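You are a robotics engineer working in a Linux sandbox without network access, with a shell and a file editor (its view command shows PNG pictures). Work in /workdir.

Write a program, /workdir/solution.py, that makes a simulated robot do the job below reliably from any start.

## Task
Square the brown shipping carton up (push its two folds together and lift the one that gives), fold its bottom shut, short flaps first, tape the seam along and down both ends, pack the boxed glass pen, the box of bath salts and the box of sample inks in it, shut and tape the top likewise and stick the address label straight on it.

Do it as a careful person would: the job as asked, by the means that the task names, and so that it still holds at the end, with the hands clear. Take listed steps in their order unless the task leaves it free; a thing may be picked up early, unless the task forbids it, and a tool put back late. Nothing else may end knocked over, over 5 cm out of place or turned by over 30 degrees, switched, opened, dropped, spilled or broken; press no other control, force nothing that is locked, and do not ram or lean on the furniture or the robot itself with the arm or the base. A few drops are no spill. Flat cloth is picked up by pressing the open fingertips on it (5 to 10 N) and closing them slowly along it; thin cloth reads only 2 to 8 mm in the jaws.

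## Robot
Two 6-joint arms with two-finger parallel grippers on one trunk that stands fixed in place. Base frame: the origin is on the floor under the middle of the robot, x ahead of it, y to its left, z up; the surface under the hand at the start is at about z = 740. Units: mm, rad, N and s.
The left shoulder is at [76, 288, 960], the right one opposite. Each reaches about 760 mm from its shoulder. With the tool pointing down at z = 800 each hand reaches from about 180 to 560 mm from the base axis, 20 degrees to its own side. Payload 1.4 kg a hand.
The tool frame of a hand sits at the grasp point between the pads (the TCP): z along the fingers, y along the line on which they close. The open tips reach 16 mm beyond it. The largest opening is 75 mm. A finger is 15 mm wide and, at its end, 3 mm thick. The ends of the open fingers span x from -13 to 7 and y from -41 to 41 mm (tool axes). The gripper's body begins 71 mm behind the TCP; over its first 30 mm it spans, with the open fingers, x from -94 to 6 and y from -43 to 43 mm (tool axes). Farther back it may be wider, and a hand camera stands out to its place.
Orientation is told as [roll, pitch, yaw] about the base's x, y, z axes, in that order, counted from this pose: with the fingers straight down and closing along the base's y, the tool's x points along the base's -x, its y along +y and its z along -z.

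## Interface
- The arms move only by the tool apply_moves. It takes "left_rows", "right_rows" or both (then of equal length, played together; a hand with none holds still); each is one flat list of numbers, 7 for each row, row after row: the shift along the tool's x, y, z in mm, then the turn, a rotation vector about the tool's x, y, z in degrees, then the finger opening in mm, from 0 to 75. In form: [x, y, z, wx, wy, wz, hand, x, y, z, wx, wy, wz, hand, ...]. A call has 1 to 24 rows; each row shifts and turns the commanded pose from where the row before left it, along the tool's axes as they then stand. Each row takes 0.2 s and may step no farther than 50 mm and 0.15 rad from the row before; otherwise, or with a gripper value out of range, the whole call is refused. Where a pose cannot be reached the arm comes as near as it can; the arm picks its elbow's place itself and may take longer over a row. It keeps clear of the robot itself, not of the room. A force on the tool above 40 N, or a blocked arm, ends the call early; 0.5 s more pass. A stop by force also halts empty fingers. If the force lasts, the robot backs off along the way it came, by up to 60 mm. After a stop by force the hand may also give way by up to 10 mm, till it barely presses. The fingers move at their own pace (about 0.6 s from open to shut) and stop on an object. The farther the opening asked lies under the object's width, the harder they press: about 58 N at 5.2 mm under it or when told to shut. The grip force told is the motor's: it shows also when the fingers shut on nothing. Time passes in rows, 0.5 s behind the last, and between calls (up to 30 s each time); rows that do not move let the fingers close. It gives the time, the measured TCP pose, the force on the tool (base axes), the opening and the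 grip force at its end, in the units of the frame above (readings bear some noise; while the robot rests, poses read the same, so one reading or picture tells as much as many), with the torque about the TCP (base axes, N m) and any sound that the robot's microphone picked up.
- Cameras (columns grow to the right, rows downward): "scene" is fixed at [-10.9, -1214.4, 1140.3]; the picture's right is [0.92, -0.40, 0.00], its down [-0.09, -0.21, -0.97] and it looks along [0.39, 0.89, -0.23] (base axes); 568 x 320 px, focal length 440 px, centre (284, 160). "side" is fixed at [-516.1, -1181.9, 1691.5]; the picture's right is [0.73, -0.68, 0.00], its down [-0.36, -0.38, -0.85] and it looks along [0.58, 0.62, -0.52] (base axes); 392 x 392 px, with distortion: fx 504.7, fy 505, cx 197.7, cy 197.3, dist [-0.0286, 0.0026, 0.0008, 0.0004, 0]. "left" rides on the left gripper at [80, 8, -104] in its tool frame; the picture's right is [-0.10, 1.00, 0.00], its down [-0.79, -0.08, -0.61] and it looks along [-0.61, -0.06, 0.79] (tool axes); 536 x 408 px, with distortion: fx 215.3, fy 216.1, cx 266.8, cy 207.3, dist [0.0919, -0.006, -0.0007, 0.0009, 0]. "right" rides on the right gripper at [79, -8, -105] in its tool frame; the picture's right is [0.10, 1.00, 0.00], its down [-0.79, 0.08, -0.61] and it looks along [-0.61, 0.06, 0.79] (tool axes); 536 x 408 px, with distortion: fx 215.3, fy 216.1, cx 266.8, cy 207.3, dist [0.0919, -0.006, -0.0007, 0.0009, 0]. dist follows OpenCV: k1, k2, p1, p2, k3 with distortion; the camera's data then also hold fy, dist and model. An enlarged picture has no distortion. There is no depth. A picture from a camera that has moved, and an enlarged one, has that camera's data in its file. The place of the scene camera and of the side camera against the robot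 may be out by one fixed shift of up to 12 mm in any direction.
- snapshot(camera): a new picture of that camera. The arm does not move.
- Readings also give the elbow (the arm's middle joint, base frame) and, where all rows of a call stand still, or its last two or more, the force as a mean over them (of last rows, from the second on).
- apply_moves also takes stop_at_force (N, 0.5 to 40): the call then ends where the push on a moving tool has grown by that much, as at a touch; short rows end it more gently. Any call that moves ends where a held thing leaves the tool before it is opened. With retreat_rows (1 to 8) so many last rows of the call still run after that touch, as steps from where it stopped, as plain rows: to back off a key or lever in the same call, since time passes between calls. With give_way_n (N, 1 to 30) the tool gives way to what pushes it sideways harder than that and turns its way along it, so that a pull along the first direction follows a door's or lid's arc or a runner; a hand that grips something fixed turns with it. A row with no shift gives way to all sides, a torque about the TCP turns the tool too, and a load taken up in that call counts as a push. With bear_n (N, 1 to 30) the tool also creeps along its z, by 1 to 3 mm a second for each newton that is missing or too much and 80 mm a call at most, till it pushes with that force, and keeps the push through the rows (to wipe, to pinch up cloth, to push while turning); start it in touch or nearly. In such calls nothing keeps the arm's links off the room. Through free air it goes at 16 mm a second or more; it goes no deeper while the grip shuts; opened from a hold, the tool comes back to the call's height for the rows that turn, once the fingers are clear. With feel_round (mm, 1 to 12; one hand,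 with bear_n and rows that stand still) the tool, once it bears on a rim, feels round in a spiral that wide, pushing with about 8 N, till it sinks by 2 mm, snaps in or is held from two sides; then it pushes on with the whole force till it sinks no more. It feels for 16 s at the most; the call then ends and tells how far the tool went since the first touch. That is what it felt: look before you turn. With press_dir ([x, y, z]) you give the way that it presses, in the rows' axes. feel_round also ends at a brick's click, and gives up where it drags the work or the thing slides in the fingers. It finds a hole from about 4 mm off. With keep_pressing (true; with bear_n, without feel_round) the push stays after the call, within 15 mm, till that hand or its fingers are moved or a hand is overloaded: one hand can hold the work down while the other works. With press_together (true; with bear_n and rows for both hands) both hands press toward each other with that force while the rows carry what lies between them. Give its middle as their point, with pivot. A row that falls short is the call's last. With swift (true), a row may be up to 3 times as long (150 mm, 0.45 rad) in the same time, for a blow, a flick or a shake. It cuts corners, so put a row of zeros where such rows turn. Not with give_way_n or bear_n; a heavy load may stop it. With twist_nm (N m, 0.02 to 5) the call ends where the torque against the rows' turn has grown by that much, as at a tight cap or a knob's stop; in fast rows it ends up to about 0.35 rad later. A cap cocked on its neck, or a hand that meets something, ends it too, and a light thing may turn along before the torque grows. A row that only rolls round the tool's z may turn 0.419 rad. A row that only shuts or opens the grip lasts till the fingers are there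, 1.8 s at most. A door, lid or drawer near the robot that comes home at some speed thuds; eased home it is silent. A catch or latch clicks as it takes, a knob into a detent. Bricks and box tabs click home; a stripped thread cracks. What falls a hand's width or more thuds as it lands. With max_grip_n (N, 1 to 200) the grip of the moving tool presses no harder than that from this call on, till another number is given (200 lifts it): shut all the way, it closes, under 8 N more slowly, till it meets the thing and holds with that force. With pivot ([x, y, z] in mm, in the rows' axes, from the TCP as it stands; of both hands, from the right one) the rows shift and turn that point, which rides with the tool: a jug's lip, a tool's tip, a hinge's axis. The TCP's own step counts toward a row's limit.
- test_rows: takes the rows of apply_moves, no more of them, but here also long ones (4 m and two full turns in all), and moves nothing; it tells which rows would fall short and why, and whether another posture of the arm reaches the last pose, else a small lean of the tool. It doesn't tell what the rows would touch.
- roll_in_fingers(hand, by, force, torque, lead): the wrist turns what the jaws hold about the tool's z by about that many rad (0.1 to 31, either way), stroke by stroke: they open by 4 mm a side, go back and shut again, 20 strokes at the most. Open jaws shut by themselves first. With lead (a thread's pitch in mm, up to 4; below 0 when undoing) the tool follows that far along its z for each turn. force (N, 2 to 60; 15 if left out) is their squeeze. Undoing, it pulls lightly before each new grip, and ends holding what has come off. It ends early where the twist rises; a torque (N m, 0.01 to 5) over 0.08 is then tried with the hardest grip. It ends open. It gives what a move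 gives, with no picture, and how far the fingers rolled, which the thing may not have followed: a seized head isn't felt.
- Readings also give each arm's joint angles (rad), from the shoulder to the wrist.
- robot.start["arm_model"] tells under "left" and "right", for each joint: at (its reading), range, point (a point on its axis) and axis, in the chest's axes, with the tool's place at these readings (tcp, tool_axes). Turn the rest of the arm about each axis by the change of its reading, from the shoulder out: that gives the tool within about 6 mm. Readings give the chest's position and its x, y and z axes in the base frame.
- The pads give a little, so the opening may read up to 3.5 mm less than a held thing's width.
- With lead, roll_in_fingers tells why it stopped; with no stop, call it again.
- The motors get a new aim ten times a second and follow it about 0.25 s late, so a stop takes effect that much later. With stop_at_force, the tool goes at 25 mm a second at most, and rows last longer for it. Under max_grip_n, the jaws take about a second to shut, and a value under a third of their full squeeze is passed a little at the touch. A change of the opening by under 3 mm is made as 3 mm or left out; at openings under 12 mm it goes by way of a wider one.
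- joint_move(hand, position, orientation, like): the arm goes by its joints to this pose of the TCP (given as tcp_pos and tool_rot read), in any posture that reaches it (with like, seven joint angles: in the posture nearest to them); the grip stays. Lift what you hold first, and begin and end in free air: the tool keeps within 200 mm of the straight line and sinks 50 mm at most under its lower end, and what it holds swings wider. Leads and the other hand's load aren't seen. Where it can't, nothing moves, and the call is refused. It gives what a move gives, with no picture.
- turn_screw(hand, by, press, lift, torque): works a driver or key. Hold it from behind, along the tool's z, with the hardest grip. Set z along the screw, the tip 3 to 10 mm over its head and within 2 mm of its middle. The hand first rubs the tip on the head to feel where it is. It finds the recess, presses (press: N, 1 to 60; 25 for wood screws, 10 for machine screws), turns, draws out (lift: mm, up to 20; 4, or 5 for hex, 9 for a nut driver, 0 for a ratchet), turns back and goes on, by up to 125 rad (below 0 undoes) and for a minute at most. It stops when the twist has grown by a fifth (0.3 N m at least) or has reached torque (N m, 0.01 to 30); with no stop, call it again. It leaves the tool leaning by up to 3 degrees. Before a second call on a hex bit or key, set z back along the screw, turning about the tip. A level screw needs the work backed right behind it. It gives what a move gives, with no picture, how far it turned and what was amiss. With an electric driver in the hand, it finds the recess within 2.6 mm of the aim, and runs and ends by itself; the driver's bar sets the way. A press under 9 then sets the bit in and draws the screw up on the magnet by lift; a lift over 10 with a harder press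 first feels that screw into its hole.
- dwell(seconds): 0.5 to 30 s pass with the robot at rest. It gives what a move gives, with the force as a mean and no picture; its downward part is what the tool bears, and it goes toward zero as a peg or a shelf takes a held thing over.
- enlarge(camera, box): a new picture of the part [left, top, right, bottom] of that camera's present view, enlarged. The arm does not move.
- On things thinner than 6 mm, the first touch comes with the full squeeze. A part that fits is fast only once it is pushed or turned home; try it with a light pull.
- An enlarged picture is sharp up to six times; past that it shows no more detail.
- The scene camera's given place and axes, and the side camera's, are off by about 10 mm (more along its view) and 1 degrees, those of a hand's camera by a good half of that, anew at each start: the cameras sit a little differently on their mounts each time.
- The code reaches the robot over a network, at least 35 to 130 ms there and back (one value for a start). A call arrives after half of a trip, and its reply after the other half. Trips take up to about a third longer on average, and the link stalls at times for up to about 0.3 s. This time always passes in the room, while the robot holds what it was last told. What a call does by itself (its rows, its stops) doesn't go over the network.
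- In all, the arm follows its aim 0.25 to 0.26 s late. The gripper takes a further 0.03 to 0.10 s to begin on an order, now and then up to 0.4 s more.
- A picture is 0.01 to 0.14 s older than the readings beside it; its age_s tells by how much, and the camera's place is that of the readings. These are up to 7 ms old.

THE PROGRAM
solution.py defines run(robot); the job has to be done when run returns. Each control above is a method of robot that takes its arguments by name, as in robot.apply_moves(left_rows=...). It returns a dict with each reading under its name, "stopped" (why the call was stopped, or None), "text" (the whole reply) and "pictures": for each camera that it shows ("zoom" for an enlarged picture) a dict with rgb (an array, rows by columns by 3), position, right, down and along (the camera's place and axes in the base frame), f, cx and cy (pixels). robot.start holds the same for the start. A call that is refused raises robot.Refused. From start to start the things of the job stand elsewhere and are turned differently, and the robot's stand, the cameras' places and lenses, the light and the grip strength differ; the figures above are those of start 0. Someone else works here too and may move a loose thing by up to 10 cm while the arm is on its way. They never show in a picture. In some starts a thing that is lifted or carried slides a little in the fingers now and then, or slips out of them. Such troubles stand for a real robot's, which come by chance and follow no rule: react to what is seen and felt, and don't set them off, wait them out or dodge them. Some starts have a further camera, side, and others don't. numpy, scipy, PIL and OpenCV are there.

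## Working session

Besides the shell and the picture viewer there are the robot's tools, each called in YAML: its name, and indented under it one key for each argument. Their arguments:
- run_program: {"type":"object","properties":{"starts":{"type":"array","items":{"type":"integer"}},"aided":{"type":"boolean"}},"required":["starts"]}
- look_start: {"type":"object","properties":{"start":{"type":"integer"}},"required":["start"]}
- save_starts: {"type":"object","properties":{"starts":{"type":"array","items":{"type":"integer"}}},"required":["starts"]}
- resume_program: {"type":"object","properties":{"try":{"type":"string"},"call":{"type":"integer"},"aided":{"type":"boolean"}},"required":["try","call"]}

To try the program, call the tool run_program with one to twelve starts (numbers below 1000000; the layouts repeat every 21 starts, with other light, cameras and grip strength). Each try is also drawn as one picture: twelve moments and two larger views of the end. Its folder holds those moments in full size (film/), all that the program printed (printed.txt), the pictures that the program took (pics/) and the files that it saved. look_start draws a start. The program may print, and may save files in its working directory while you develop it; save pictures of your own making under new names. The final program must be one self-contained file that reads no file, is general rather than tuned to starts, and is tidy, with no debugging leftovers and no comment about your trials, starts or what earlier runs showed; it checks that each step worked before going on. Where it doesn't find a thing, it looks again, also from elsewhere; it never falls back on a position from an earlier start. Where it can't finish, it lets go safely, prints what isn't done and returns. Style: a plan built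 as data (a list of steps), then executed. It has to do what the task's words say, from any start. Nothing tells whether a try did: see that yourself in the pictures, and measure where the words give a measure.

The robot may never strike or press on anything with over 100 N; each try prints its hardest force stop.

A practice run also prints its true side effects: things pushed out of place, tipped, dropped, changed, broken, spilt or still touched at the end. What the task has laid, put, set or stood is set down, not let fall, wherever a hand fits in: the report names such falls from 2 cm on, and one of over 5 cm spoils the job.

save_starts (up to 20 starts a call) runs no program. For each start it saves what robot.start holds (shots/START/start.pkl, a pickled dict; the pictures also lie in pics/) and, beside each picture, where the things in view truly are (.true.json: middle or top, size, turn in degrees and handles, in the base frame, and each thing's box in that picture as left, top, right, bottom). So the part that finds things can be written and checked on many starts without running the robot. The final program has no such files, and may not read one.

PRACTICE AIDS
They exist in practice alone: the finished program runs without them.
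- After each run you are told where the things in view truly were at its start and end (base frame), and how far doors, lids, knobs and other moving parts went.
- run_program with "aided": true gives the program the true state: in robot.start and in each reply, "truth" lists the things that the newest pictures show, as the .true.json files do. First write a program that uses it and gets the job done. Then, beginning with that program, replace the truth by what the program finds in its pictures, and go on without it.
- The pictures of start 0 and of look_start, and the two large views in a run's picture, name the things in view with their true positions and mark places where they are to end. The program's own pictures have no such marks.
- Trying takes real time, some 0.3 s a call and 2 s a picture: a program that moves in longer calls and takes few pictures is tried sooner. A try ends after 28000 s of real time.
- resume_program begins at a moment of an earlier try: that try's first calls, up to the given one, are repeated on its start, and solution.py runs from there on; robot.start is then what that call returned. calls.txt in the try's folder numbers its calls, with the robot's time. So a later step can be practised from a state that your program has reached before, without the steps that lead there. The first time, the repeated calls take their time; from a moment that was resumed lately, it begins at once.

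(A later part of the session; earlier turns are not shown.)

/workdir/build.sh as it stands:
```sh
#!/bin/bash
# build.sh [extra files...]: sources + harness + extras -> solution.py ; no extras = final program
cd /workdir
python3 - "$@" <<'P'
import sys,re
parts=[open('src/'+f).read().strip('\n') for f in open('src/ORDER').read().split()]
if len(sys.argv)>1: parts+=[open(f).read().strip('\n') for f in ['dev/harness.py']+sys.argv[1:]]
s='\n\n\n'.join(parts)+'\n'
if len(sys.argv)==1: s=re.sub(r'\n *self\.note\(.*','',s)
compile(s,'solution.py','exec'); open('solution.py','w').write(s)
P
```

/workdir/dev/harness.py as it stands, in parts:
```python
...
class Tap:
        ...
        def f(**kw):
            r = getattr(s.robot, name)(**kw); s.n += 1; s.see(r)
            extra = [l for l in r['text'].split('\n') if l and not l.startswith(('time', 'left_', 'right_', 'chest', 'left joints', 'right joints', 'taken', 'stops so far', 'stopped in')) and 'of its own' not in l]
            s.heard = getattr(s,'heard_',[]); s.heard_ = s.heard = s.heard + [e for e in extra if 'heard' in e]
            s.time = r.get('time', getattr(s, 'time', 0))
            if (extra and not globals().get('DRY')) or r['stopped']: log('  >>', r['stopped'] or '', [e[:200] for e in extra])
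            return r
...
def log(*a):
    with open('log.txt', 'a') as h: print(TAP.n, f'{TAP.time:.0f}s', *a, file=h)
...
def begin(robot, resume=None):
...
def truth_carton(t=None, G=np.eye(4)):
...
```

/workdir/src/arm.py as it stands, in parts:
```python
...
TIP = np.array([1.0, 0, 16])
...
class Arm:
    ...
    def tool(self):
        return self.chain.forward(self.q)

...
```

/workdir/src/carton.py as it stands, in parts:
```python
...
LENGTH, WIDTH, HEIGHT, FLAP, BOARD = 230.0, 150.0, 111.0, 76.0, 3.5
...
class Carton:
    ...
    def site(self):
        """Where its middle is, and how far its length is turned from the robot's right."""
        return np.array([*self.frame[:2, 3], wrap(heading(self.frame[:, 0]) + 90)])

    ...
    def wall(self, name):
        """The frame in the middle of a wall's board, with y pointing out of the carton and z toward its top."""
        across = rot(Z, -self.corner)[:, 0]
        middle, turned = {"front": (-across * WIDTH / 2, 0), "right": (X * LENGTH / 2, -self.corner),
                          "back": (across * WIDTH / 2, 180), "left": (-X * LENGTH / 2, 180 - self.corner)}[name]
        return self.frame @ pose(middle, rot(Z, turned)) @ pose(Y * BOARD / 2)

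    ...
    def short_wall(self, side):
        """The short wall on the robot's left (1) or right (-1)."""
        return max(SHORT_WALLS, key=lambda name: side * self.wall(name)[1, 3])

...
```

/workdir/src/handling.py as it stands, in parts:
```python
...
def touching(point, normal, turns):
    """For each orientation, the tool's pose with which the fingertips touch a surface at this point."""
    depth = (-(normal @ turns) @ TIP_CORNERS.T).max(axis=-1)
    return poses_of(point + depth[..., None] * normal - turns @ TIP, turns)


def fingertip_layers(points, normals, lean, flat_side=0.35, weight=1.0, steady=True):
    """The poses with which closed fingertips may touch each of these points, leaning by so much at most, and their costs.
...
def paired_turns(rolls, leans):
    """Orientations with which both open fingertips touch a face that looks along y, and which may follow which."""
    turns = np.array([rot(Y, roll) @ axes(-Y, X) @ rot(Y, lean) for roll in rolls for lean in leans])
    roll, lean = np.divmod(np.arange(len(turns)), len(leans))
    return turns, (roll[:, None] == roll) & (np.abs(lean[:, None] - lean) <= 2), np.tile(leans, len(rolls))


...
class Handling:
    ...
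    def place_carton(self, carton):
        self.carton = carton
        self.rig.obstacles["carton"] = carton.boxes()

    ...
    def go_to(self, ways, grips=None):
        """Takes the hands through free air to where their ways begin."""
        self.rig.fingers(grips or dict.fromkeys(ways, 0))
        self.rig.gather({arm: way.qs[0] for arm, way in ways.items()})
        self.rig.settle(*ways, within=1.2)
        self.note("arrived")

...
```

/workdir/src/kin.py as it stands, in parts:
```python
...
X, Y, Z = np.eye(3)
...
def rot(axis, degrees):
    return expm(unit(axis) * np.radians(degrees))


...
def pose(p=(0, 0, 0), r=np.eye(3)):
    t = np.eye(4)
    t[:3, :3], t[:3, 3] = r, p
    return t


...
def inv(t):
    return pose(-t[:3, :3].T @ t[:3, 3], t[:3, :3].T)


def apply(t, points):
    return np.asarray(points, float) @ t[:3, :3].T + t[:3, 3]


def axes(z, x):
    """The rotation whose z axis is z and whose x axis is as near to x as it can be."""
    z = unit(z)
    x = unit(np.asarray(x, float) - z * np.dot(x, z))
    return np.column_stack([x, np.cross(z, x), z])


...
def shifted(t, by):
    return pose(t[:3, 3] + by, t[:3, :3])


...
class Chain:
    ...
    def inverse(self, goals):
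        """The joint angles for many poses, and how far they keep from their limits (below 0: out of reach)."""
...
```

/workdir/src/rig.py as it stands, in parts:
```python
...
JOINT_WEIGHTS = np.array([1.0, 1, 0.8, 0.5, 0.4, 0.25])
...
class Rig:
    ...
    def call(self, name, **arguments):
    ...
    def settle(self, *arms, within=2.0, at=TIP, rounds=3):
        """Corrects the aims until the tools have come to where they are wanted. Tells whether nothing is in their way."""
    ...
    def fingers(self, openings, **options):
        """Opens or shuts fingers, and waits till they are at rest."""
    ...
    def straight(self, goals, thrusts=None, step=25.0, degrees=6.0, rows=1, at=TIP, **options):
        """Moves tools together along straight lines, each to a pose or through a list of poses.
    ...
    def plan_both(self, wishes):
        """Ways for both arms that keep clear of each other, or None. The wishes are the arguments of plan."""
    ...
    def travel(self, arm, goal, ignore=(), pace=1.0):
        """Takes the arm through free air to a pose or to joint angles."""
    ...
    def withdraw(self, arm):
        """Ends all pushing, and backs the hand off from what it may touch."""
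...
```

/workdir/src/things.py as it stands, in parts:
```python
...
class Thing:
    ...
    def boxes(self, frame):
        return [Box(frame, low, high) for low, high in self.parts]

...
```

```bash
cd /workdir && cat > exp/fr2.py <<'E'
RESUME='062_start3/ck_0167*'
def run(robot):
    global JOB
    job=JOB=begin(robot,RESUME); rig=job.rig; hands=job.hands; L,R=rig.arms
    def now():
        rig.call('snapshot',camera='scene'); return truth_carton(G=job.G)
    def on(c,a): return apply(inv(c.wall(c.short_wall(a.side))),apply(a.tool,TIP))
    def trial(n,opening,shift=None,**opt):
        c=now(); hands.place_carton(c); n=np.array([*n,np.sqrt(1-n[0]**2-n[1]**2)])
        faces={a:c.wall(c.short_wall(a.side))@pose(Y*BOARD/2) for a in rig.arms}
        F={a:np.array([f@pose(14*Y),f,shifted(f,14*Z)]+([shifted(f,shift)] if shift is not None else [])) for a,f in faces.items()}
        turns,links,leans=paired_turns(np.arange(0,360,15),np.arange(-21,29,7)); sc=dict(ignore=('carton',))
        nr=faces[R][:3,1]; base=axes(-nr,Z)@axes(n,X).T
        rt=np.array([rot(nr,r)@base for r in range(0,360,6)])
        lay=[touching(f[:3,3],nr,rt)@pose([0,-np.sign(n[1])*opening/2,0]) for f in F[R]]
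        ways=rig.plan_both({L:dict(layers=F[L][:,None]@touching(0*Y,Y,turns),costs=(leans/25)**2,links=links,grip=75,**sc),R:dict(layers=lay,links=True,grip=opening,**sc)})
        if not ways: return log('trial',n,opening,'no plan')
        rig.fingers({R:opening},**opt); hands.go_to(ways,{L:75,R:opening})
        push={a:-faces[a][:3,1] for a in ways}; T={a:8*push[a] for a in ways}
        rig.straight({a:shifted(w.poses[1],2*push[a]) for a,w in ways.items()},rows=3)
        rig.straight({a:w.poses[1] for a,w in ways.items()},T,rows=3)
        c0=now(); p0={a:on(c0,a) for a in ways}
        rig.straight({a:w.poses[2 if shift is None else 3] for a,w in ways.items()},T,step=12,rows=3)
        c1=now(); p1={a:on(c1,a) for a in ways}
        rig.call('dwell',seconds=1.5); c2=now(); p2={a:on(c2,a) for a in ways}
        log('trial n',(push[R]@R.tool[:3,:3]).round(2).tolist(),'up',(Z@R.tool[:3,:3]).round(2).tolist(),'w',R.width,opt,'R',p0[R],'slip',p1[R]-p0[R],p2[R]-p1[R],'L slip',p2[L]-p0[L],'z',round(c2.frame[2,3]-c0.frame[2,3],1),'corner',round(c2.corner))
        if shift is None: rig.straight({a:w.poses[1] for a,w in ways.items()},T,step=12,rows=3)
        rig.straight({a:shifted(a.target,-14*push[a]) for a in ways},rows=3)
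    try:
        trial((-.27,.33),0); trial((-.27,.33),6); trial((-.27,.33),20); trial((-.27,.33),0,max_grip_n=4); rig.fingers({R:10},max_grip_n=200)
        trial((0,.45),0); trial((0,-.45),0); trial((-.45,0),0); trial((.4,0),0)
        trial((0,-.45),0,shift=70*Y)
        for n in [(0,-.26),(0,.26),(-.25,0),(.25,0),(-.2,.2),(-.2,-.2),(.2,.2),(.2,-.2)]: trial(n,0)
        trial((-.3,0),40); trial((-.3,0),10)
    except Exception: log(traceback.format_exc()[-700:])
E
./build.sh dev/aid.py exp/fr2.py && echo ok
```

```text
ok
```

resume_program:
  try: "062_start3"
  call: 167
  aided: true

```text
start 3: the program ran to its end; ended at 448 s after 105 calls; force stops 0; side effects: none; picture: runs/070_start3/film.png
truly, at the start (base frame, mm): boxed glass pen middle [348.0, 189.0, 756.0], turned -84.0 degrees; brown shipping carton inside top [477.0, -71.0, 818.0], turned -98.0 degrees; box of bath salts middle [451.0, 241.0, 760.0], turned 109.0 degrees; box of sample inks middle [539.0, 208.0, 762.0], turned 90.0 degrees; address label middle [657.0, 123.0, 815.0], turned -100.0 degrees; brown shipping carton back bottom flap middle [414.0, -214.0, 751.0], turned to 0.0 degrees (shut 90.0, open 0.0); brown shipping carton front bottom flap middle [433.0, -65.0, 742.0], turned to 0.0 degrees (shut 90.0, open 0.0); brown shipping carton left bottom flap middle [442.0, -26.0, 748.0], turned to 0.0 degrees (shut 90.0, open 0.0); brown shipping carton back wall middle [507.0, -226.0, 751.0], turned to 178.0 degrees (shut 90.0, open 0.0); brown shipping carton left wall middle [531.0, -38.0, 748.0], turned to 2.0 degrees (shut 90.0, open 0.0); brown shipping carton back top flap middle [600.0, -238.0, 751.0], turned to 0.0 degrees (shut 90.0, open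 0.0); brown shipping carton front top flap middle [619.0, -90.0, 742.0], turned to 0.0 degrees (shut 90.0, open 0.0); brown shipping carton left top flap middle [621.0, -49.0, 748.0], turned to 0.0 degrees (shut 90.0, open 0.0); label feeder middle [682.0, 119.0, 777.0], turned -100.0 degrees
truly, at the end (base frame, mm): brown shipping carton middle [415.0, -193.0, 742.0], turned -91.0 degrees; boxed glass pen middle [355.0, 424.0, 756.0], turned 90.0 degrees; box of bath salts middle [451.0, 241.0, 760.0], turned 109.0 degrees; box of sample inks middle [539.0, 208.0, 762.0], turned 90.0 degrees; address label middle [657.0, 123.0, 815.0], turned -100.0 degrees; brown shipping carton left wall middle [417.0, -82.0, 819.0], turned to 85.6 degrees (shut 90.0, open 0.0); brown shipping carton right wall middle [413.0, -315.0, 818.0], turned to 85.6 degrees (shut 90.0, open 0.0); brown shipping carton right bottom flap middle [323.0, -314.0, 818.0], turned to 0.0 degrees (shut 90.0, open 0.0); brown shipping carton left top flap middle [506.0, -83.0, 819.0], turned to 0.0 degrees (shut 90.0, open 0.0); brown shipping carton left bottom flap middle [327.0, -80.0, 819.0], turned to 0.0 degrees (shut 90.0, open 0.0); brown shipping carton right top flap middle [503.0, -316.0, 818.0], turned to 0.1 degrees (shut 90.0, open 0.0); brown shipping carton back wall middle [415.0, -204.0, 895.0], turned to 94.4 degrees (shut 90.0, open 0.0); brown shipping carton back bottom flap middle [321.0, -203.0, 895.0], turned to 0.0 degrees (shut 90.0, open 0.0); brown shipping carton front top flap middle [509.0, -194.0, 742.0], turned to 1.1 degrees (shut 90.0, open 0.0); brown shipping carton front bottom flap middle [321.0, -192.0, 742.0], turned to 0.0 degrees (shut 90.0, open 0.0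); brown shipping carton back top flap middle [509.0, -205.0, 895.0], turned to 0.0 degrees (shut 90.0, open 0.0)
truly, parts that move: brown shipping carton back bottom flap turns from 90 (shut) to 0 (open) degrees: 0 at the start, 0 to 0 on the way, 0 at the end; brown shipping carton front bottom flap turns from 90 (shut) to 0 (open) degrees: 0 at the start, 0 to 0 on the way, 0 at the end; brown shipping carton left bottom flap turns from 90 (shut) to 0 (open) degrees: 0 at the start, 0 to 0 on the way, 0 at the end; brown shipping carton back wall turns from 90 (shut) to 0 (open) degrees: 178 at the start, 86.1 to 178 on the way, 94.4 at the end; brown shipping carton left wall turns from 90 (shut) to 0 (open) degrees: 2 at the start, 2 to 93.9 on the way, 85.6 at the end; brown shipping carton back top flap turns from 90 (shut) to 0 (open) degrees: 0 at the start, 0 to 0 on the way, 0 at the end; brown shipping carton front top flap turns from 90 (shut) to 0 (open) degrees: 0 at the start, 0 to 1.1 on the way, 1.1 at the end; brown shipping carton left top flap turns from 90 (shut) to 0 (open) degrees: 0 at the start, 0 to 0 on the way, 0 at the end
```

```bash
cd /workdir && grep -v arrived runs/070*/log.txt | cut -c1-260
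```

```text
183 370s trial n [-0.26, 0.33, 0.91] up [-0.83, 0.36, -0.42] w 0.0 {} R [ 1.   1.4 -1.4] slip [13.2  0.4 -3.5] [-0.  -0.2 -0.1] L slip [ 0.1 -0.1 -0.1] z 6.4 corner 94
200 388s trial n [-0.26, 0.32, 0.91] up [-0.87, 0.32, -0.37] w 5.7 {} R [-1.8  3.2  4.7] slip [13.6  0.2  2.5] [-0.1  0.1  0.2] L slip [-0.6  0.2  0.5] z 3.7 corner 90
219 405s trial n [-0.26, 0.33, 0.91] up [-0.84, 0.4, -0.36] w 19.7 {} R [-2.3  5.5  9.1] slip [10.  -0.4 -0.5] [0.3 0.2 0.6] L slip [-1.2  0.1  0. ] z 3.4 corner 89
238 422s trial n [-0.27, 0.33, 0.91] up [-0.84, 0.4, -0.37] w 0.0 {'max_grip_n': 4} R [5.2 1.9 0.4] slip [ 8.3  0.2 -2.2] [-0.1 -0.   0. ] L slip [-1.2  0.3  0.2] z 4.6 corner 90
256 443s trial n [0.01, 0.45, 0.9] up [-0.59, 0.73, -0.34] w 0.0 {} R [ 4.2 -0.3 -2.5] slip [ 5.1 -0.1 -3.2] [ 0.4 -0.1 -0.3] L slip [ 0.3 -0.  -0.2] z 5.2 corner 86
259 446s trial [ 0.  -0.5  0.9] 0 no plan
260 446s trial [-0.5  0.   0.9] 0 no plan
261 446s trial [0.4 0.  0.9] 0 no plan
262 446s trial [ 0.  -0.5  0.9] 0 no plan
263 446s trial [ 0.  -0.3  1. ] 0 no plan
264 446s trial [0.  0.3 1. ] 0 no plan
265 446s trial [-0.2  0.   1. ] 0 no plan
266 446s trial [0.2 0.  1. ] 0 no plan
267 446s trial [-0.2  0.2  1. ] 0 no plan
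268 446s trial [-0.2 -0.2  1. ] 0 no plan
269 446s trial [0.2 0.2 1. ] 0 no plan
270 446s trial [ 0.2 -0.2  1. ] 0 no plan
271 446s trial [-0.3  0.   1. ] 40 no plan
272 446s trial [-0.3  0.   1. ] 10 no plan
```

```bash
cd /workdir && grep -v snapshot runs/070*/trace.txt | grep -E "straight|dwell|trial" | grep -v "go_to" | cut -c1-220 | grep "| r" | head -40; ls runs | grep -E "^02[6-8]|^049"; 
```

```text
169 353s +0.8 trial>fingers | r [ 332 -314  993] e[-2.   1.5  1.2] 0.4d L0.0 F[ 4 -2  0] w0 
177 365s +1.0 trial>straight | l [427 -83 820] e[1.9 2.9 1.3] 0.6d L0.7 F[-2  5  4] w75 | r [ 407 -324  817] e[ 1.1 -3.  -1.4] 0.7d L0.5 F[ 3 -5 -3] w0 
178 366s +1.6 trial>straight | l [424 -86 821] e[-1.4 -2.4  2.8] 0.9d L0.7 F[1 6 3] w75 | r [ 409 -321  820] e[3.  1.4 0.9] 0.8d L0.5 F[-1 -5  1] w0 
180 368s +1.7 trial>straight | l [423 -87 834] e[-2.4 -3.1  1.4] 1.2d L0.7 F[ 4  6 -5] w75 | r [ 409 -322  833] e[2.9 1.1 0.1] 1.1d L0.5 F[ 0 -7 -2] w0 
184 371s +1.7 trial>straight | l [422 -86 820] e[-3.5 -2.2  1.7] 1.0d L0.7 F[-3 10  3] w75 | r [ 407 -322  818] e[ 1.   1.3 -0.4] 0.9d L0.5 F[ 0 -7  1] w0 
185 372s +1.3 trial>straight | l [425 -70 814] e[-1.2 -0.1 -3.7] 0.6d L0.7 F[ 1 -2 -2] w75 | r [ 407 -337  820] e[ 2.1 -0.1  0.5] 0.5d L0.5 F[ 2 -1  0] w0 
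187 374s +0.8 trial>fingers | r [ 406 -336  819] e[ 1.   0.2 -0. ] 0.3d L0.5 F[-2  2  2] w6 
194 384s +1.1 trial>straight | l [423 -83 816] e[-0.3  2.9 -2.4] 1.0d L0.7 F[-4  3  3] w75 | r [ 415 -325  815] e[-2.  -2.8 -2.7] 0.5d L0.6 F[ 3 -5 -2] w6 
195 385s +1.5 trial>straight | l [422 -86 818] e[-1.  -1.9 -0.8] 0.6d L0.7 F[1 6 2] w75 | r [ 415 -322  816] e[-1.8  1.7 -1.5] 0.7d L0.6 F[ 0 -7  0] w6 
197 386s +1.5 trial>straight | l [422 -85 826] e[-1.5 -0.6 -7.1] 0.6d L0.7 F[ 5  5 -5] w75 | r [ 413 -322  830] e[-3.2  2.5 -1.5] 1.4d L0.6 F[-1 -5 -1] w6 
201 390s +1.6 trial>straight | l [423 -85 817] e[-0.9 -0.9 -1.9] 0.9d L0.7 F[-1 10  4] w75 | r [ 413 -321  817] e[-3.4  2.6 -0.8] 0.9d L0.6 F[ 1 -8  0] w6 
202 391s +1.3 trial>straight | l [422 -70 814] e[-2.3  0.1 -4.9] 0.6d L0.7 F[-1  0 -1] w75 | r [ 416 -337  818] e[-0.4  1.3  0.5] 0.4d L0.6 F[-2  3  2] w6 
204 393s +0.8 trial>fingers | r [ 416 -337  818] e[-0.4  0.5 -0.2] 0.2d L0.6 F[0 0 0] w20 
213 401s +1.0 trial>straight | l [424 -83 823] e[0.7 1.6 3.9] 0.5d L0.5 F[-4  4  4] w75 | r [ 415 -326  812] e[ 0.4 -3.4 -2.6] 0.6d L0.5 F[ 3 -7 -2] w20 
214 402s +1.6 trial>straight | l [422 -85 823] e[-0.6 -2.4  4.2] 0.7d L0.5 F[1 8 3] w75 | r [ 416 -323  816] e[0.8 1.  1.5] 0.3d L0.5 F[ 0 -6  2] w20 
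216 403s +1.6 trial>straight | l [419 -84 828] e[-3.8 -0.9 -5. ] 0.9d L0.5 F[ 2  6 -3] w75 | r [ 416 -322  828] e[0.7 2.5 0.1] 0.5d L0.5 F[ 0 -6 -2] w20 
220 407s +1.6 trial>straight | l [420 -84 823] e[-2.6 -1.6  4.1] 0.7d L0.5 F[-4  9  4] w75 | r [ 416 -322  815] e[0.9 1.8 1.1] 0.6d L0.5 F[ 0 -7  1] w20 
221 408s +1.2 trial>straight | l [422 -71 820] e[-1.8 -2.   0.5] 0.6d L0.5 F[ 0 -1 -1] w75 | r [ 414 -337  814] e[0.6 0.8 0. ] 0.2d L0.5 F[-3  4  1] w20 
223 410s +1.1 trial>fingers | r [ 414 -338  814] e[ 0.6 -0.  -0.1] 0.2d L0.5 F[-2  1  0] w0 
232 417s +0.9 trial>straight | l [422 -81 821] e[0.3 2.4 2.6] 0.4d L0.4 F[-5  3  3] w75 | r [ 407 -321  819] e[ 0.6 -3.4  0.3] 0.8d L0.3 F[ 4 -6 -2] w0 
233 418s +1.6 trial>straight | l [420 -84 821] e[-1.9 -2.2  2.5] 0.6d L0.4 F[0 6 3] w75 | r [ 408 -318  823] e[1.4 1.3 5.3] 0.3d L0.3 F[-1 -5  1] w0 
235 420s +1.8 trial>straight | l [419 -83 829] e[-3.4 -1.1 -3.5] 1.2d L0.4 F[ 4  5 -4] w75 | r [ 406 -318  834] e[-0.1  1.9  2. ] 0.4d L0.3 F[ 2 -8 -3] w0 
239 423s +1.7 trial>straight | l [419 -83 822] e[-2.7 -1.4  3.2] 0.9d L0.4 F[-4  8  5] w75 | r [ 406 -317  821] e[-0.3  2.4  3.2] 0.4d L0.3 F[ 0 -6  2] w0 
240 424s +1.3 trial>straight | l [421 -68 819] e[-2.1 -0.8  0.2] 0.6d L0.4 F[ 3 -1 -3] w75 | r [ 407 -335  820] e[ 1.2 -1.4  2.6] 0.6d L0.3 F[-2  5  2] w0 
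243 427s +0.8 trial>fingers | r [ 407 -336  820] e[ 1.6 -2.5  2.5] 0.6d L0.3 F[0 0 0] w0 
250 438s +0.9 trial>straight | l [421 -80 819] e[0.8 1.2 0.5] 0.2d L0.5 F[-4  5  5] w75 | r [ 409 -318  818] e[ 1.6 -2.5 -0.5] 0.7d L0.4 F[ 3 -5 -2] w0 
251 439s +1.6 trial>straight | l [418 -83 820] e[-2.7 -3.8  1.6] 0.7d L0.5 F[1 6 1] w75 | r [ 411 -316  822] e[3.7 0.8 4.2] 0.6d L0.4 F[ 0 -6  0] w0 
253 441s +1.5 trial>straight | l [416 -81 827] e[-4.6 -2.4 -6.1] 1.2d L0.5 F[ 3  4 -5] w75 | r [ 408 -315  833] e[1.4 2.  0.4] 0.4d L0.4 F[ 2 -6 -3] w0 
257 444s +1.7 trial>straight | l [416 -82 820] e[-4.4 -3.4  1.2] 1.0d L0.5 F[-4 11  1] w75 | r [ 408 -315  820] e[0.9 1.7 1.7] 0.7d L0.4 F[-1 -6  1] w0 
258 446s +1.4 trial>straight | l [420 -66 816] e[-1.2 -0.7 -3.4] 0.7d L0.5 F[ 2 -2 -3] w75 | r [ 408 -331  821] e[1.7 0.4 3. ] 0.5d L0.4 F[ 2 -1  0] w0 
026_start4
027_start4
028_start4
049_start4
```

```bash
cd /workdir && ls -t exp | head -8; ls runs | tail -9; f=$(ls -t exp/*.py | sed -n 3p); echo $f; cat $f | cut -c1-260; grep -v arrived runs/066*/log.txt | cut -c1-200 | head -50
```

```text
fr2.py
tum.py
fric.py
probe.py
cal.py
stop2.py
e36.py
e35.py
062_start5
063_start3
064_start3
065_start3
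066_start3
067_start3
068_start3
069_start3
070_start3
exp/fric.py
RESUME='062_start3/ck_0049_s4*'
def run(robot):
    global JOB
    job=JOB=begin(robot,RESUME); rig=job.rig; a=rig.right; l=rig.left; c=job.hands.carton
    def best(a,spot,x,y,grip):
        turns=np.array([rot(Z,r)@Rotation.align_vectors([-Z],[unit([np.tan(np.radians(x)),s*np.tan(np.radians(y)),1])])[0].as_matrix() for r in range(0,360,15) for s in (1,-1)])
        P=touching(spot,Z,turns); ways=np.array([[shifted(p,22*Z),p] for p in P]); qs,_=a.chain.inverse(P)
        return rig.choose(a,ways,np.linalg.norm((qs-a.goal)*JOINT_WEIGHTS,axis=1),touched=[[TABLE_TOP,*c.boxes()]]*2,ignore=('table','carton'),room=2,grip=grip)
    rig.park(a); bed=bed_of(c)
    w=best(l,apply(bed,[-20,-80,9]),-15,0,75); rig.travel(l,w.qs[0]); rig.straight({l:w.poses[[1,1]]},{l:[0*Z,-14*Z]},rows=2)
    spot=apply(bed,[160,-85,10]); log(spot); D=unit(np.cross(Z,spot-a.chain.points[0]))
    tests=[(0,x,y) for y in (0,12,25,38) for x in ((-25,-10,4,16,28,40) if y in (0,25) else (40,28,16,4,-10,-25))]+[(75,x,0) for x in (-25,-10,4,16,28,40)]+[(75,4,12),(75,4,25),(8,4,0),(8,4,25)]
    for grip,x,y in tests:
        if a.grip!=grip: rig.fingers({a:grip})
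        w=best(a,spot,x,y,grip)
        if w is None: log(grip,x,y,'none'); continue
        try:
            rig.travel(a,w.qs[0]); p=w.poses[1]
            rig.straight({a:[p,p]},{a:[0*Z,-7*Z]},rows=2)
            out=[]; p0=apply(a.tool,TIP); l0=apply(l.tool,TIP)
            for d in (14,-14):
                rig.straight({a:shifted(p,d*D)},{a:-7*Z},step=5)
                out+=[(apply(a.tool,TIP)-p0)@D,a.lag()[1]@D,a.force@D,a.force[2]]
            log(grip,x,y,np.array(out),'span %.0f'%(out[0]-out[4]),'mu %.2f'%((out[1]-out[5])/14),'read %.2f'%((out[6]-out[2])/(out[3]+out[7])),'left',apply(l.tool,TIP)-l0)
            rig.straight({a:[a.tool,shifted(a.tool,22*Z)]},rows=2)
        except Trouble as t: log(grip,x,y,t); rig.withdraw(a)
52 122s [ 420.9 -223.8  750. ]
57 131s 0 -25 0 [ 1.8  5.3 -8.4  8.4 -1.3 -3.1  4.9  7.4] span 3 mu 0.60 read 0.84 left [-0.3  0.2 -1. ]
62 139s 0 -10 0 [ 0.8  4.  -4.8  9.9 -1.9 -2.2  4.7  8.1] span 3 mu 0.44 read 0.53 left [-0.2 -0.3  0.2]
67 146s 0 4 0 [ 2.   2.9 -4.6 12.7 -1.  -2.2  3.8  8.7] span 3 mu 0.36 read 0.40 left [0. 0. 0.]
72 153s 0 16 0 [ 1.2  2.3 -4.   8.7 -1.7 -2.5  2.5  7.2] span 3 mu 0.34 read 0.41 left [ 0.5 -0.3  0.5]
77 161s 0 28 0 [ 0.8  2.1 -2.9 10.3 -1.4 -3.4  4.8  8.8] span 2 mu 0.39 read 0.40 left [0. 0. 0.]
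82 168s 0 40 0 [ 1.8  2.  -4.9 10.1 -1.6 -4.2  4.8 10.3] span 3 mu 0.45 read 0.48 left [ 0.2 -0.1  0. ]
87 176s 0 40 12 [ 2.6  1.9 -4.2  9.7 -0.6 -4.2  4.5 11.7] span 3 mu 0.43 read 0.41 left [0. 0. 0.]
92 183s 0 28 12 [ 1.4  2.1 -3.2 10.3 -1.8 -2.8  3.3  6.7] span 3 mu 0.35 read 0.38 left [0. 0. 0.]
97 190s 0 16 12 [ 1.   2.6 -4.3 12.4 -1.3 -2.4  2.  11.7] span 2 mu 0.36 read 0.26 left [ 0.4 -0.2  0. ]
102 198s 0 4 12 [ 1.8  3.2 -3.6  9.8 -1.5 -2.1  3.9  8.2] span 3 mu 0.38 read 0.42 left [-0.5  0.3 -0.5]
107 206s 0 -10 12 [ 1.4  4.5 -4.7  9.3 -0.5 -2.3  4.4  9.6] span 2 mu 0.49 read 0.48 left [0. 0. 0.]
112 213s 0 -25 12 [ 0.   5.8 -6.4 10.1 -2.5 -3.3  4.9  7.4] span 2 mu 0.65 read 0.64 left [ 0.4 -0.2  0. ]
117 220s 0 -25 25 [ 1.7  5.8 -7.6  7.2 -1.3 -3.5  6.8  8.8] span 3 mu 0.67 read 0.90 left [0. 0. 0.]
122 228s 0 -10 25 [ 1.3  5.  -7.3  8.6 -1.6 -2.7  6.   8.1] span 3 mu 0.55 read 0.79 left [-0.6  0.4 -0.5]
127 236s 0 4 25 [ 0.9  4.3 -5.3  9.7 -2.1 -2.4  5.5  7.9] span 3 mu 0.48 read 0.61 left [ 0.4 -0.2  0. ]
132 244s 0 16 25 [ 1.9  3.7 -4.8  8.8 -1.2 -2.6  4.7  8.7] span 3 mu 0.45 read 0.54 left [0. 0. 0.]
137 251s 0 28 25 [ 2.   4.2 -5.7  9.9 -0.4 -2.5  4.4  7.6] span 2 mu 0.48 read 0.58 left [ 0.4 -0.2  0. ]
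142 258s 0 40 25 [ 1.5  5.  -6.4  9.3 -8.8 -1.   1.9  8.2] span 10 mu 0.42 read 0.47 left [0. 0. 0.]
147 266s 0 40 38 [11.8  1.5 -1.9  5.5 -7.3 -1.3  3.7  7.2] span 19 mu 0.20 read 0.44 left [ 0.4 -0.2  0. ]
152 274s 0 28 38 [ 1.2  5.  -6.6  8.5 -1.8 -3.2  5.4  6.1] span 3 mu 0.59 read 0.83 left [0. 0. 0.]
157 281s 0 16 38 [ 1.   5.  -6.5  9.4 -1.6 -3.1  6.3  7.6] span 3 mu 0.58 read 0.75 left [0. 0. 0.]
162 288s 0 4 38 [ 2.8  4.8 -5.2  7.2 -0.9 -3.3  6.5  7.4] span 4 mu 0.58 read 0.80 left [-0.9 -0.7 -0.5]
167 296s 0 -10 38 [ 0.2  6.  -7.9  8.3 -2.8 -2.9  5.8  6.5] span 3 mu 0.64 read 0.93 left [0. 0. 0.]
172 304s 0 -25 38 [ 4.2  5.5 -5.7  7.8 -2.7 -3.2  5.4  7.3] span 7 mu 0.62 read 0.74 left [0. 0. 0.]
178 313s 75 -25 0 [ 1.3  5.6 -6.1  9.  -2.3 -2.6  5.6  8.4] span 4 mu 0.58 read 0.68 left [0. 0. 0.]
183 321s 75 -10 0 [ 0.7  4.1 -4.5  9.3 -2.  -2.   4.3  8.1] span 3 mu 0.44 read 0.51 left [0. 0. 0.]
188 328s 75 4 0 [ 1.5  3.1 -5.4 13.9 -0.9 -2.   4.8  7.9] span 2 mu 0.37 read 0.46 left [0. 0. 0.]
193 335s 75 16 0 [ 2.4  2.2 -4.2 10.5 -0.  -2.7  2.4  8.5] span 2 mu 0.35 read 0.35 left [0. 0. 0.]
198 342s 75 28 0 [ 2.7  2.  -4.  11.4 -0.5 -3.1  4.5 10.2] span 3 mu 0.37 read 0.39 left [ 0.1 -0.   0. ]
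203 350s 75 40 0 [ 1.6  2.  -4.2 14.2 -1.3 -4.1  7.4 10.3] span 3 mu 0.44 read 0.47 left [0. 0. 0.]
208 358s 75 4 12 [ 1.5  4.  -4.1 14.5 -1.5 -1.4  4.  14.1] span 3 mu 0.39 read 0.28 left [0. 0. 0.]
213 366s 75 4 25 [-0.   8.4 -6.3 23.1 -3.1  1.4  1.8 21.9] span 3 mu 0.50 read 0.18 left [-0.3  0.2 -0.2]
219 376s 8 4 0 [ 2.3  2.9 -4.3 15.7 -0.4 -2.3  3.7  9.4] span 3 mu 0.37 read 0.32 left [0. 0. 0.]
224 384s 8 4 25 [ 1.1  4.6 -5.5 10.8 -1.2 -2.3  5.1 10. ] span 2 mu 0.49 read 0.51 left [0. 0. 0.]
```

```bash
cd /workdir && grep "straight" runs/066*/trace.txt | cut -c1-140 | sed -n '2,10p;70,78p'; ls runs/027*/ runs/028*/ | head -40; cat runs/027*/printed.txt | cut -c1-220 | head -40
```

```text
55 128s +1.5 straight | r [ 420 -225  756] e[-0.8 -0.9  3.6] 0.6d L0.0 F[-1 -1 11] w0 
56 130s +1.3 straight | r [ 420 -223  755] e[  1.5 -12.9   3.1] 1.7d L0.0 F[ 4 -8  8] w0 
57 131s +1.8 straight | r [ 420 -226  755] e[-3.8 11.4  2.7] 1.7d L0.0 F[-2  4  7] w0 
58 133s +1.4 straight | r [ 419 -224  776] e[-0.7  2.  -0.4] 0.7d L0.0 F[-1 -1 -2] w0 
60 136s +1.6 straight | r [ 420 -225  754] e[-0.5 -1.2  3.6] 0.5d L0.0 F[ 0 -1 11] w0 
61 137s +1.3 straight | r [ 420 -224  754] e[  1.9 -14.2   2.7] 2.2d L0.0 F[ 2 -4 10] w0 
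62 139s +1.8 straight | r [ 421 -227  754] e[-3.2 10.6  2.8] 1.4d L0.0 F[-3  4  8] w0 
63 140s +1.4 straight | r [ 420 -225  775] e[-0.6  2.2 -0.3] 0.6d L0.0 F[-2 -1 -2] w0 
65 143s +1.6 straight | r [ 421 -225  753] e[-0.3 -1.4  2.9] 0.3d L0.0 F[-1 -1 10] w0 
140 256s +1.4 straight | r [ 420 -225  756] e[-1.2 -1.3  2.4] 0.6d L0.0 F[-1 -1 11] w0 
141 257s +1.2 straight | r [ 420 -224  756] e[  1.5 -13.5   2.3] 2.3d L0.0 F[ 2 -6  9] w0 
142 258s +1.8 straight | r [ 424 -233  755] e[0.3 4.3 2. ] 1.4d L0.0 F[-4  1  8] w0 
143 260s +1.6 straight | r [ 425 -232  777] e[ 0.6  1.7 -0.2] 0.9d L0.0 F[ 0  0 -3] w0 
145 263s +1.5 straight | r [ 421 -225  756] e[ 0.  -1.2  2.7] 0.6d L0.0 F[-3  2 11] w0 
146 264s +1.4 straight | r [ 421 -213  756] e[ 2.6 -2.9  2.3] 0.4d L0.0 F[ 3 -1  6] w0 
147 266s +2.0 straight | r [ 422 -232  755] e[-1.9  5.2  2.1] 1.3d L0.0 F[-3  3  7] w0 
148 268s +1.7 straight | r [ 423 -230  779] e[1.1 2.2 1.4] 0.8d L0.0 F[ 5 -2 -3] w0 
150 270s +1.6 straight | r [ 420 -224  755] e[-1.1 -0.6  2.4] 0.7d L0.0 F[-2 -1 11] w0 
runs/027_start4/:
calls.txt
film
film.png
pics
printed.txt
solution.py
v0136_0a.png
v0139_0b.png
v0153_1a.png
v0156_1b.png
v0168_2a.png
v0171_2b.png

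runs/028_start4/:
calls.txt
ck_0138_up.pkl
film
film.png
printed.txt
solution.py
125  at [ 397.5 -210.   818.7] x [-0.23, -0.97, 0.0] z [0.97, -0.23, -0.0] corner 92.6 bot(f,r,b,l) [0.2 0.  0.  0. ] top [0.3 0.  0.  0.8]
left normal in tool [-0.14, -0.26, 0.96] up in tool [-0.69, -0.69, -0.24]
right normal in tool [0.01, -0.26, 0.97] up in tool [0.37, -0.88, -0.29]
clamp | l [-0.8 -0.  -2.5] F [-0.1 -4.7 -0.4] | r [1.  1.1 0.4] F [-0.8 -5.6  0.9] | 819.4 0.01 90.3
8 | l [-2.3 -0.4 -2.2] F [ 0.  -4.9 -0.5] | r [0.9 1.2 1. ] F [ 0.4 -5.4  0. ] | 822.0 0.02 87.9
16 | l [-2.  -0.4 -2.4] F [ 0.  -4.8 -0.6] | r [1.  0.6 0.8] F [ 0.4 -4.9 -0.1] | 830.0 0.01 87.3
8 | l [-1.6 -0.6 -2.2] F [ 0.1 -4.9 -0.5] | r [1.1 1.2 0.4] F [-0.4 -5.5  0.5] | 826.3 -0.01 87.3
0 | l [-0.8 -0.6 -2.5] F [-0.  -5.  -0.5] | r [ 1.1  1.1 -0.1] F [-0.6 -5.4  0.6] | 818.5 -0.0 86.8
143  at [ 399.4 -210.6  818.5] x [-0.25, -0.97, -0.0] z [0.97, -0.25, -0.0] corner 86.6 bot(f,r,b,l) [0.2 0.  0.  0. ] top [0.3 0.  0.  0.8]
left normal in tool [-0.05, -0.2, 0.98] up in tool [-0.69, -0.69, -0.24]
right normal in tool [0.63, 0.04, 0.78] up in tool [0.77, 0.32, -0.56]
clamp | l [-0.7 -0.2 -0.8] F [ 0.  -4.6 -0.3] | r [1.1 3.2 1.3] F [-0.2 -4.9  0.5] | 818.5 -0.0 86.5
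8 | l [-1.2 -0.4 -0.5] F [-0.1 -4.4 -0.4] | r [8.6 3.1 4.4] F [-0.2 -4.9  0.3] | 818.5 -0.0 86.5
16 | l [-1.5 -0.5 -0.4] F [-0.2 -4.4 -0.4] | r [16.9  3.3  7.3] F [ 0.  -4.8 -0.3] | 821.5 -0.03 88.4
8 | l [-0.3 -0.4 -0.7] F [-0.2 -4.7  0.1] | r [10.1  3.   6.1] F [-0.7 -5.2  1.2] | 821.1 -0.02 89.8
0 | l [-0.2 -0.1 -1.2] F [ 0.2 -4.7 -0.1] | r [2.9 3.2 6.7] F [-0.7 -5.7  1. ] | 818.5 -0.0 89.5
160  at [ 397.1 -210.3  818.5] x [-0.28, -0.96, -0.0] z [0.96, -0.28, -0.0] corner 89.1 bot(f,r,b,l) [0.2 0.  0.  0. ] top [0.3 0.  0.  0.8]
left normal in tool [-0.06, -0.25, 0.97] up in tool [-0.69, -0.69, -0.24]
right normal in tool [0.19, -0.24, 0.95] up in tool [0.68, -0.68, -0.29]
clamp | l [-38.3  -0.1  -3.4] F [-0.1 -4.6 -0.6] | r [40.4  1.  -1.2] F [-0.6 -5.3  0.6] | 819.0 0.0 88.6
8 | l [-39.4  -0.4  -3.7] F [-0.3 -4.6 -0.5] | r [40.6  1.7 -0.5] F [ 0.3 -5.7  0.2] | 821.7 0.02 88.2
16 | l [-40.5  -0.4  -3.7] F [-0.3 -4.6 -0.4] | r [40.6  1.4 -0.9] F [ 0.6 -5.7  0.1] | 829.5 0.02 88.2
8 | l [-39.2  -0.7  -3.4] F [-0.8 -4.9 -0. ] | r [40.6  1.7 -1.2] F [-0.6 -6.4  0.9] | 824.8 -0.0 88.2
0 | l [-39.7  -1.1  -3.4] F [-0.9 -4.7  0. ] | r [40.3  1.3 -1.4] F [-1.  -6.4  1.1] | 818.5 -0.0 88.2
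175  at [ 397.3 -210.8  818.5] x [-0.29, -0.96, -0.0] z [0.96, -0.29, -0.0] corner 88.0 bot(f,r,b,l) [0.3 0.  0.  0. ] top [0.3 0.  0.  0.8]
```

```bash
cd /workdir && cat > exp/fr3.py <<'E'
RESUME='062_start3/ck_0167*'
def run(robot):
    global JOB
    job=JOB=begin(robot,RESUME); rig=job.rig; hands=job.hands; L,R=rig.arms
    def now():
        rig.call('snapshot',camera='scene'); return truth_carton(G=job.G)
    def on(c,a): return apply(inv(c.wall(c.short_wall(a.side))),apply(a.tool,TIP))
    def trial(n,force=9):
        c=now(); hands.place_carton(c); n=np.array([*n,np.sqrt(1-n[0]**2-n[1]**2)])
        faces={a:c.wall(c.short_wall(a.side))@pose(Y*BOARD/2) for a in rig.arms}
        F={a:np.array([f@pose(10*Y),f,shifted(f,15*Z)]) for a,f in faces.items()}
        sc=dict(ignore=('carton',),grip=0,touched=[c.boxes()]*3)
        nl=faces[L][:3,1]; base=axes(-nl,Z)@axes(n,X).T
        rt=np.array([rot(nl,r)@base for r in range(0,360,6)])
        lay=np.array([touching(f[:3,3],nl,rt) for f in F[L]]); cost=np.linalg.norm((L.chain.inverse(lay[0])[0]-L.goal)*JOINT_WEIGHTS,axis=1)
        lr=fingertip_layers(F[R][:,:3,3],F[R][:,:3,1],45,weight=3); lr['costs']=lr['costs']+3*np.linalg.norm((R.chain.inverse(lr['layers'][0])[0]-R.goal)*JOINT_WEIGHTS,axis=1)
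        ways=rig.plan_both({L:dict(layers=lay,costs=cost,links=True,**sc),R:dict(**lr,**sc)})
        if not ways: return log('trial',n.round(2).tolist(),'no plan')
        for a,w in ways.items():
            if np.abs(a.goal-w.qs[0]).max()>.25: rig.travel(a,w.qs[0])
        rig.straight({a:w.poses[0] for a,w in ways.items()}); rig.settle(L,R,within=2.5,rounds=1)
        push={a:-faces[a][:3,1] for a in ways}; T={a:force*push[a] for a in ways}
        rig.straight({a:[shifted(w.poses[1],2*push[a]),w.poses[1]] for a,w in ways.items()},{a:[0*Z,T[a]] for a in T},rows=3)
        c0=now(); p0={a:on(c0,a) for a in ways}
        rig.straight({a:w.poses[2] for a,w in ways.items()},T,step=12,rows=3)
        c2=now(); p2={a:on(c2,a) for a in ways}; ends=[(c2.wall(c.short_wall(a.side))[2,3]-c0.wall(c.short_wall(a.side))[2,3]).round(1) for a in rig.arms]
        log('trial F',force,*[f"| {a.name[0]} n {(-c2.wall(c.short_wall(a.side))[:3,1]@a.tool[:3,:3]).round(2).tolist()[:2]} slip {np.linalg.norm((p2[a]-p0[a])[[0,2]]):.1f} rise {e}" for a,e in zip(rig.arms,ends)],'corner',round(c2.corner),c2.site.round())
        rig.straight({a:[w.poses[1],w.poses[1],w.poses[0]] for a,w in ways.items()},{a:[T[a],0*Z,0*Z] for a in T},step=12,rows=2)
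    rig.fingers({L:0,R:0})
    for n in [(0,0),(-.3,0),(-.45,0),(-.58,0),(-.45,.17),(-.3,.2),(-.3,.33),(0,.2),(0,.33),(0,.5),(.3,.33),(.3,.17),(.3,0),(.45,0),(.55,0),(.45,-.17),(.3,-.33),(0,-.33),(0,-.5),(-.3,-.33),(-.3,-.2),(-.45,-.17)]:
        try: trial(n)
        except Exception: log(traceback.format_exc()[-400:]); rig.withdraw(L); rig.withdraw(R)
    for n in [(-.3,.33),(0,.45)]: trial(n,17)
E
./build.sh dev/aid.py exp/fr3.py && echo ok
```

```text
ok
```

resume_program:
  try: "062_start3"
  call: 167
  aided: true

```text
start 3: the program ran to its end; ended at 420 s after 77 calls; force stops 0; side effects: none; picture: runs/071_start3/film.png
truly, at the start (base frame, mm): boxed glass pen middle [348.0, 189.0, 756.0], turned -84.0 degrees; brown shipping carton inside top [477.0, -71.0, 818.0], turned -98.0 degrees; box of bath salts middle [451.0, 241.0, 760.0], turned 109.0 degrees; box of sample inks middle [539.0, 208.0, 762.0], turned 90.0 degrees; address label middle [657.0, 123.0, 815.0], turned -100.0 degrees; brown shipping carton back bottom flap middle [414.0, -214.0, 751.0], turned to 0.0 degrees (shut 90.0, open 0.0); brown shipping carton front bottom flap middle [433.0, -65.0, 742.0], turned to 0.0 degrees (shut 90.0, open 0.0); brown shipping carton left bottom flap middle [442.0, -26.0, 748.0], turned to 0.0 degrees (shut 90.0, open 0.0); brown shipping carton back wall middle [507.0, -226.0, 751.0], turned to 178.0 degrees (shut 90.0, open 0.0); brown shipping carton left wall middle [531.0, -38.0, 748.0], turned to 2.0 degrees (shut 90.0, open 0.0); brown shipping carton back top flap middle [600.0, -238.0, 751.0], turned to 0.0 degrees (shut 90.0, open 0.0); brown shipping carton front top flap middle [619.0, -90.0, 742.0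], turned to 0.0 degrees (shut 90.0, open 0.0); brown shipping carton left top flap middle [621.0, -49.0, 748.0], turned to 0.0 degrees (shut 90.0, open 0.0); label feeder middle [682.0, 119.0, 777.0], turned -100.0 degrees
truly, at the end (base frame, mm): brown shipping carton middle [422.0, -169.0, 742.0], turned -93.0 degrees; boxed glass pen middle [355.0, 424.0, 756.0], turned 90.0 degrees; box of bath salts middle [451.0, 241.0, 760.0], turned 109.0 degrees; box of sample inks middle [539.0, 208.0, 762.0], turned 90.0 degrees; address label middle [657.0, 123.0, 815.0], turned -100.0 degrees; brown shipping carton left wall middle [426.0, -87.0, 811.0], turned to 62.6 degrees (shut 90.0, open 0.0); brown shipping carton right wall middle [415.0, -320.0, 809.0], turned to 62.6 degrees (shut 90.0, open 0.0); brown shipping carton right bottom flap middle [326.0, -316.0, 809.0], turned to 0.0 degrees (shut 90.0, open 0.0); brown shipping carton left bottom flap middle [336.0, -83.0, 811.0], turned to 0.0 degrees (shut 90.0, open 0.0); brown shipping carton left top flap middle [516.0, -92.0, 811.0], turned to 0.0 degrees (shut 90.0, open 0.0); brown shipping carton right top flap middle [505.0, -324.0, 809.0], turned to 0.1 degrees (shut 90.0, open 0.0); brown shipping carton back wall middle [419.0, -238.0, 879.0], turned to 117.4 degrees (shut 90.0, open 0.0); brown shipping carton back bottom flap middle [325.0, -234.0, 879.0], turned to 0.1 degrees (shut 90.0, open 0.0); brown shipping carton front bottom flap middle [329.0, -165.0, 742.0], turned to 0.0 degrees (shut 90.0, open 0.0); brown shipping carton front top flap middle [516.0, -174.0, 742.0], turned to 0.2 degrees (shut 90.0, open 0.0); brown shipping carton back top flap middle [513.0, -243.0, 879.0],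 turned to 0.1 degrees (shut 90.0, open 0.0)
truly, parts that move: brown shipping carton back bottom flap turns from 90 (shut) to 0 (open) degrees: 0 at the start, 0 to 0.1 on the way, 0.1 at the end; brown shipping carton front bottom flap turns from 90 (shut) to 0 (open) degrees: 0 at the start, 0 to 0 on the way, 0 at the end; brown shipping carton left bottom flap turns from 90 (shut) to 0 (open) degrees: 0 at the start, 0 to 0 on the way, 0 at the end; brown shipping carton back wall turns from 90 (shut) to 0 (open) degrees: 178 at the start, 76.8 to 178 on the way, 117.4 at the end; brown shipping carton left wall turns from 90 (shut) to 0 (open) degrees: 2 at the start, 2 to 103.2 on the way, 62.6 at the end; brown shipping carton back top flap turns from 90 (shut) to 0 (open) degrees: 0 at the start, 0 to 0.1 on the way, 0.1 at the end; brown shipping carton front top flap turns from 90 (shut) to 0 (open) degrees: 0 at the start, 0 to 0.2 on the way, 0.2 at the end; brown shipping carton left top flap turns from 90 (shut) to 0 (open) degrees: 0 at the start, 0 to 0 on the way, 0 at the end
```

```bash
cd /workdir && grep -v arrived runs/071*/log.txt | cut -c1-200
```

```text
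176 364s trial F 9 | l n [-0.03, -0.13] slip 0.3 rise 10.1 | r n [-0.14, 0.25] slip 18.3 rise -0.9 corner 103 [ 413. -203.   -5.]
178 366s trial [-0.3, 0.0, 0.95] no plan
186 376s trial F 9 | l n [-0.32, -0.1] slip 0.5 rise 27.0 | r n [-0.29, 0.28] slip 13.8 rise 0.1 corner 100 [ 416. -214.   -7.]
195 384s trial F 9 | l n [-0.57, 0.01] slip 12.1 rise 0.0 | r n [-0.28, 0.29] slip 12.7 rise -0.1 corner 93 [ 414. -214.   -6.]
203 392s trial F 9 | l n [-0.42, 0.17] slip 13.6 rise -0.0 | r n [-0.29, 0.31] slip 13.7 rise 0.0 corner 91 [ 413. -212.   -5.]
211 399s trial F 9 | l n [-0.26, 0.22] slip 13.3 rise -0.0 | r n [-0.34, 0.36] slip 14.2 rise 0.0 corner 88 [ 416. -210.   -4.]
219 408s trial F 9 | l n [-0.09, 0.13] slip 24.7 rise -0.1 | r n [-0.48, 0.47] slip 11.7 rise 7.1 corner 50 [ 420. -213.   -2.]
227 416s trial F 9 | l n [0.0, 0.22] slip 10.7 rise 0.4 | r n [-0.13, 0.6] slip 0.5 rise 18.6 corner 61 [ 421. -203.   -2.]
229 418s trial [0.0, 0.33, 0.94] no plan
230 418s trial [0.0, 0.5, 0.87] no plan
231 418s trial [0.3, 0.33, 0.9] no plan
232 418s trial [0.3, 0.17, 0.94] no plan
233 418s trial [0.3, 0.0, 0.95] no plan
234 418s trial [0.45, 0.0, 0.89] no plan
235 418s trial [0.55, 0.0, 0.84] no plan
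236 418s trial [0.45, -0.17, 0.88] no plan
237 418s trial [0.3, -0.33, 0.9] no plan
238 418s trial [0.0, -0.33, 0.94] no plan
239 418s trial [0.0, -0.5, 0.87] no plan
240 418s trial [-0.3, -0.33, 0.9] no plan
241 418s trial [-0.3, -0.2, 0.93] no plan
242 418s trial [-0.45, -0.17, 0.88] no plan
243 418s trial [-0.3, 0.33, 0.9] no plan
244 418s trial [0.0, 0.45, 0.89] no plan
```

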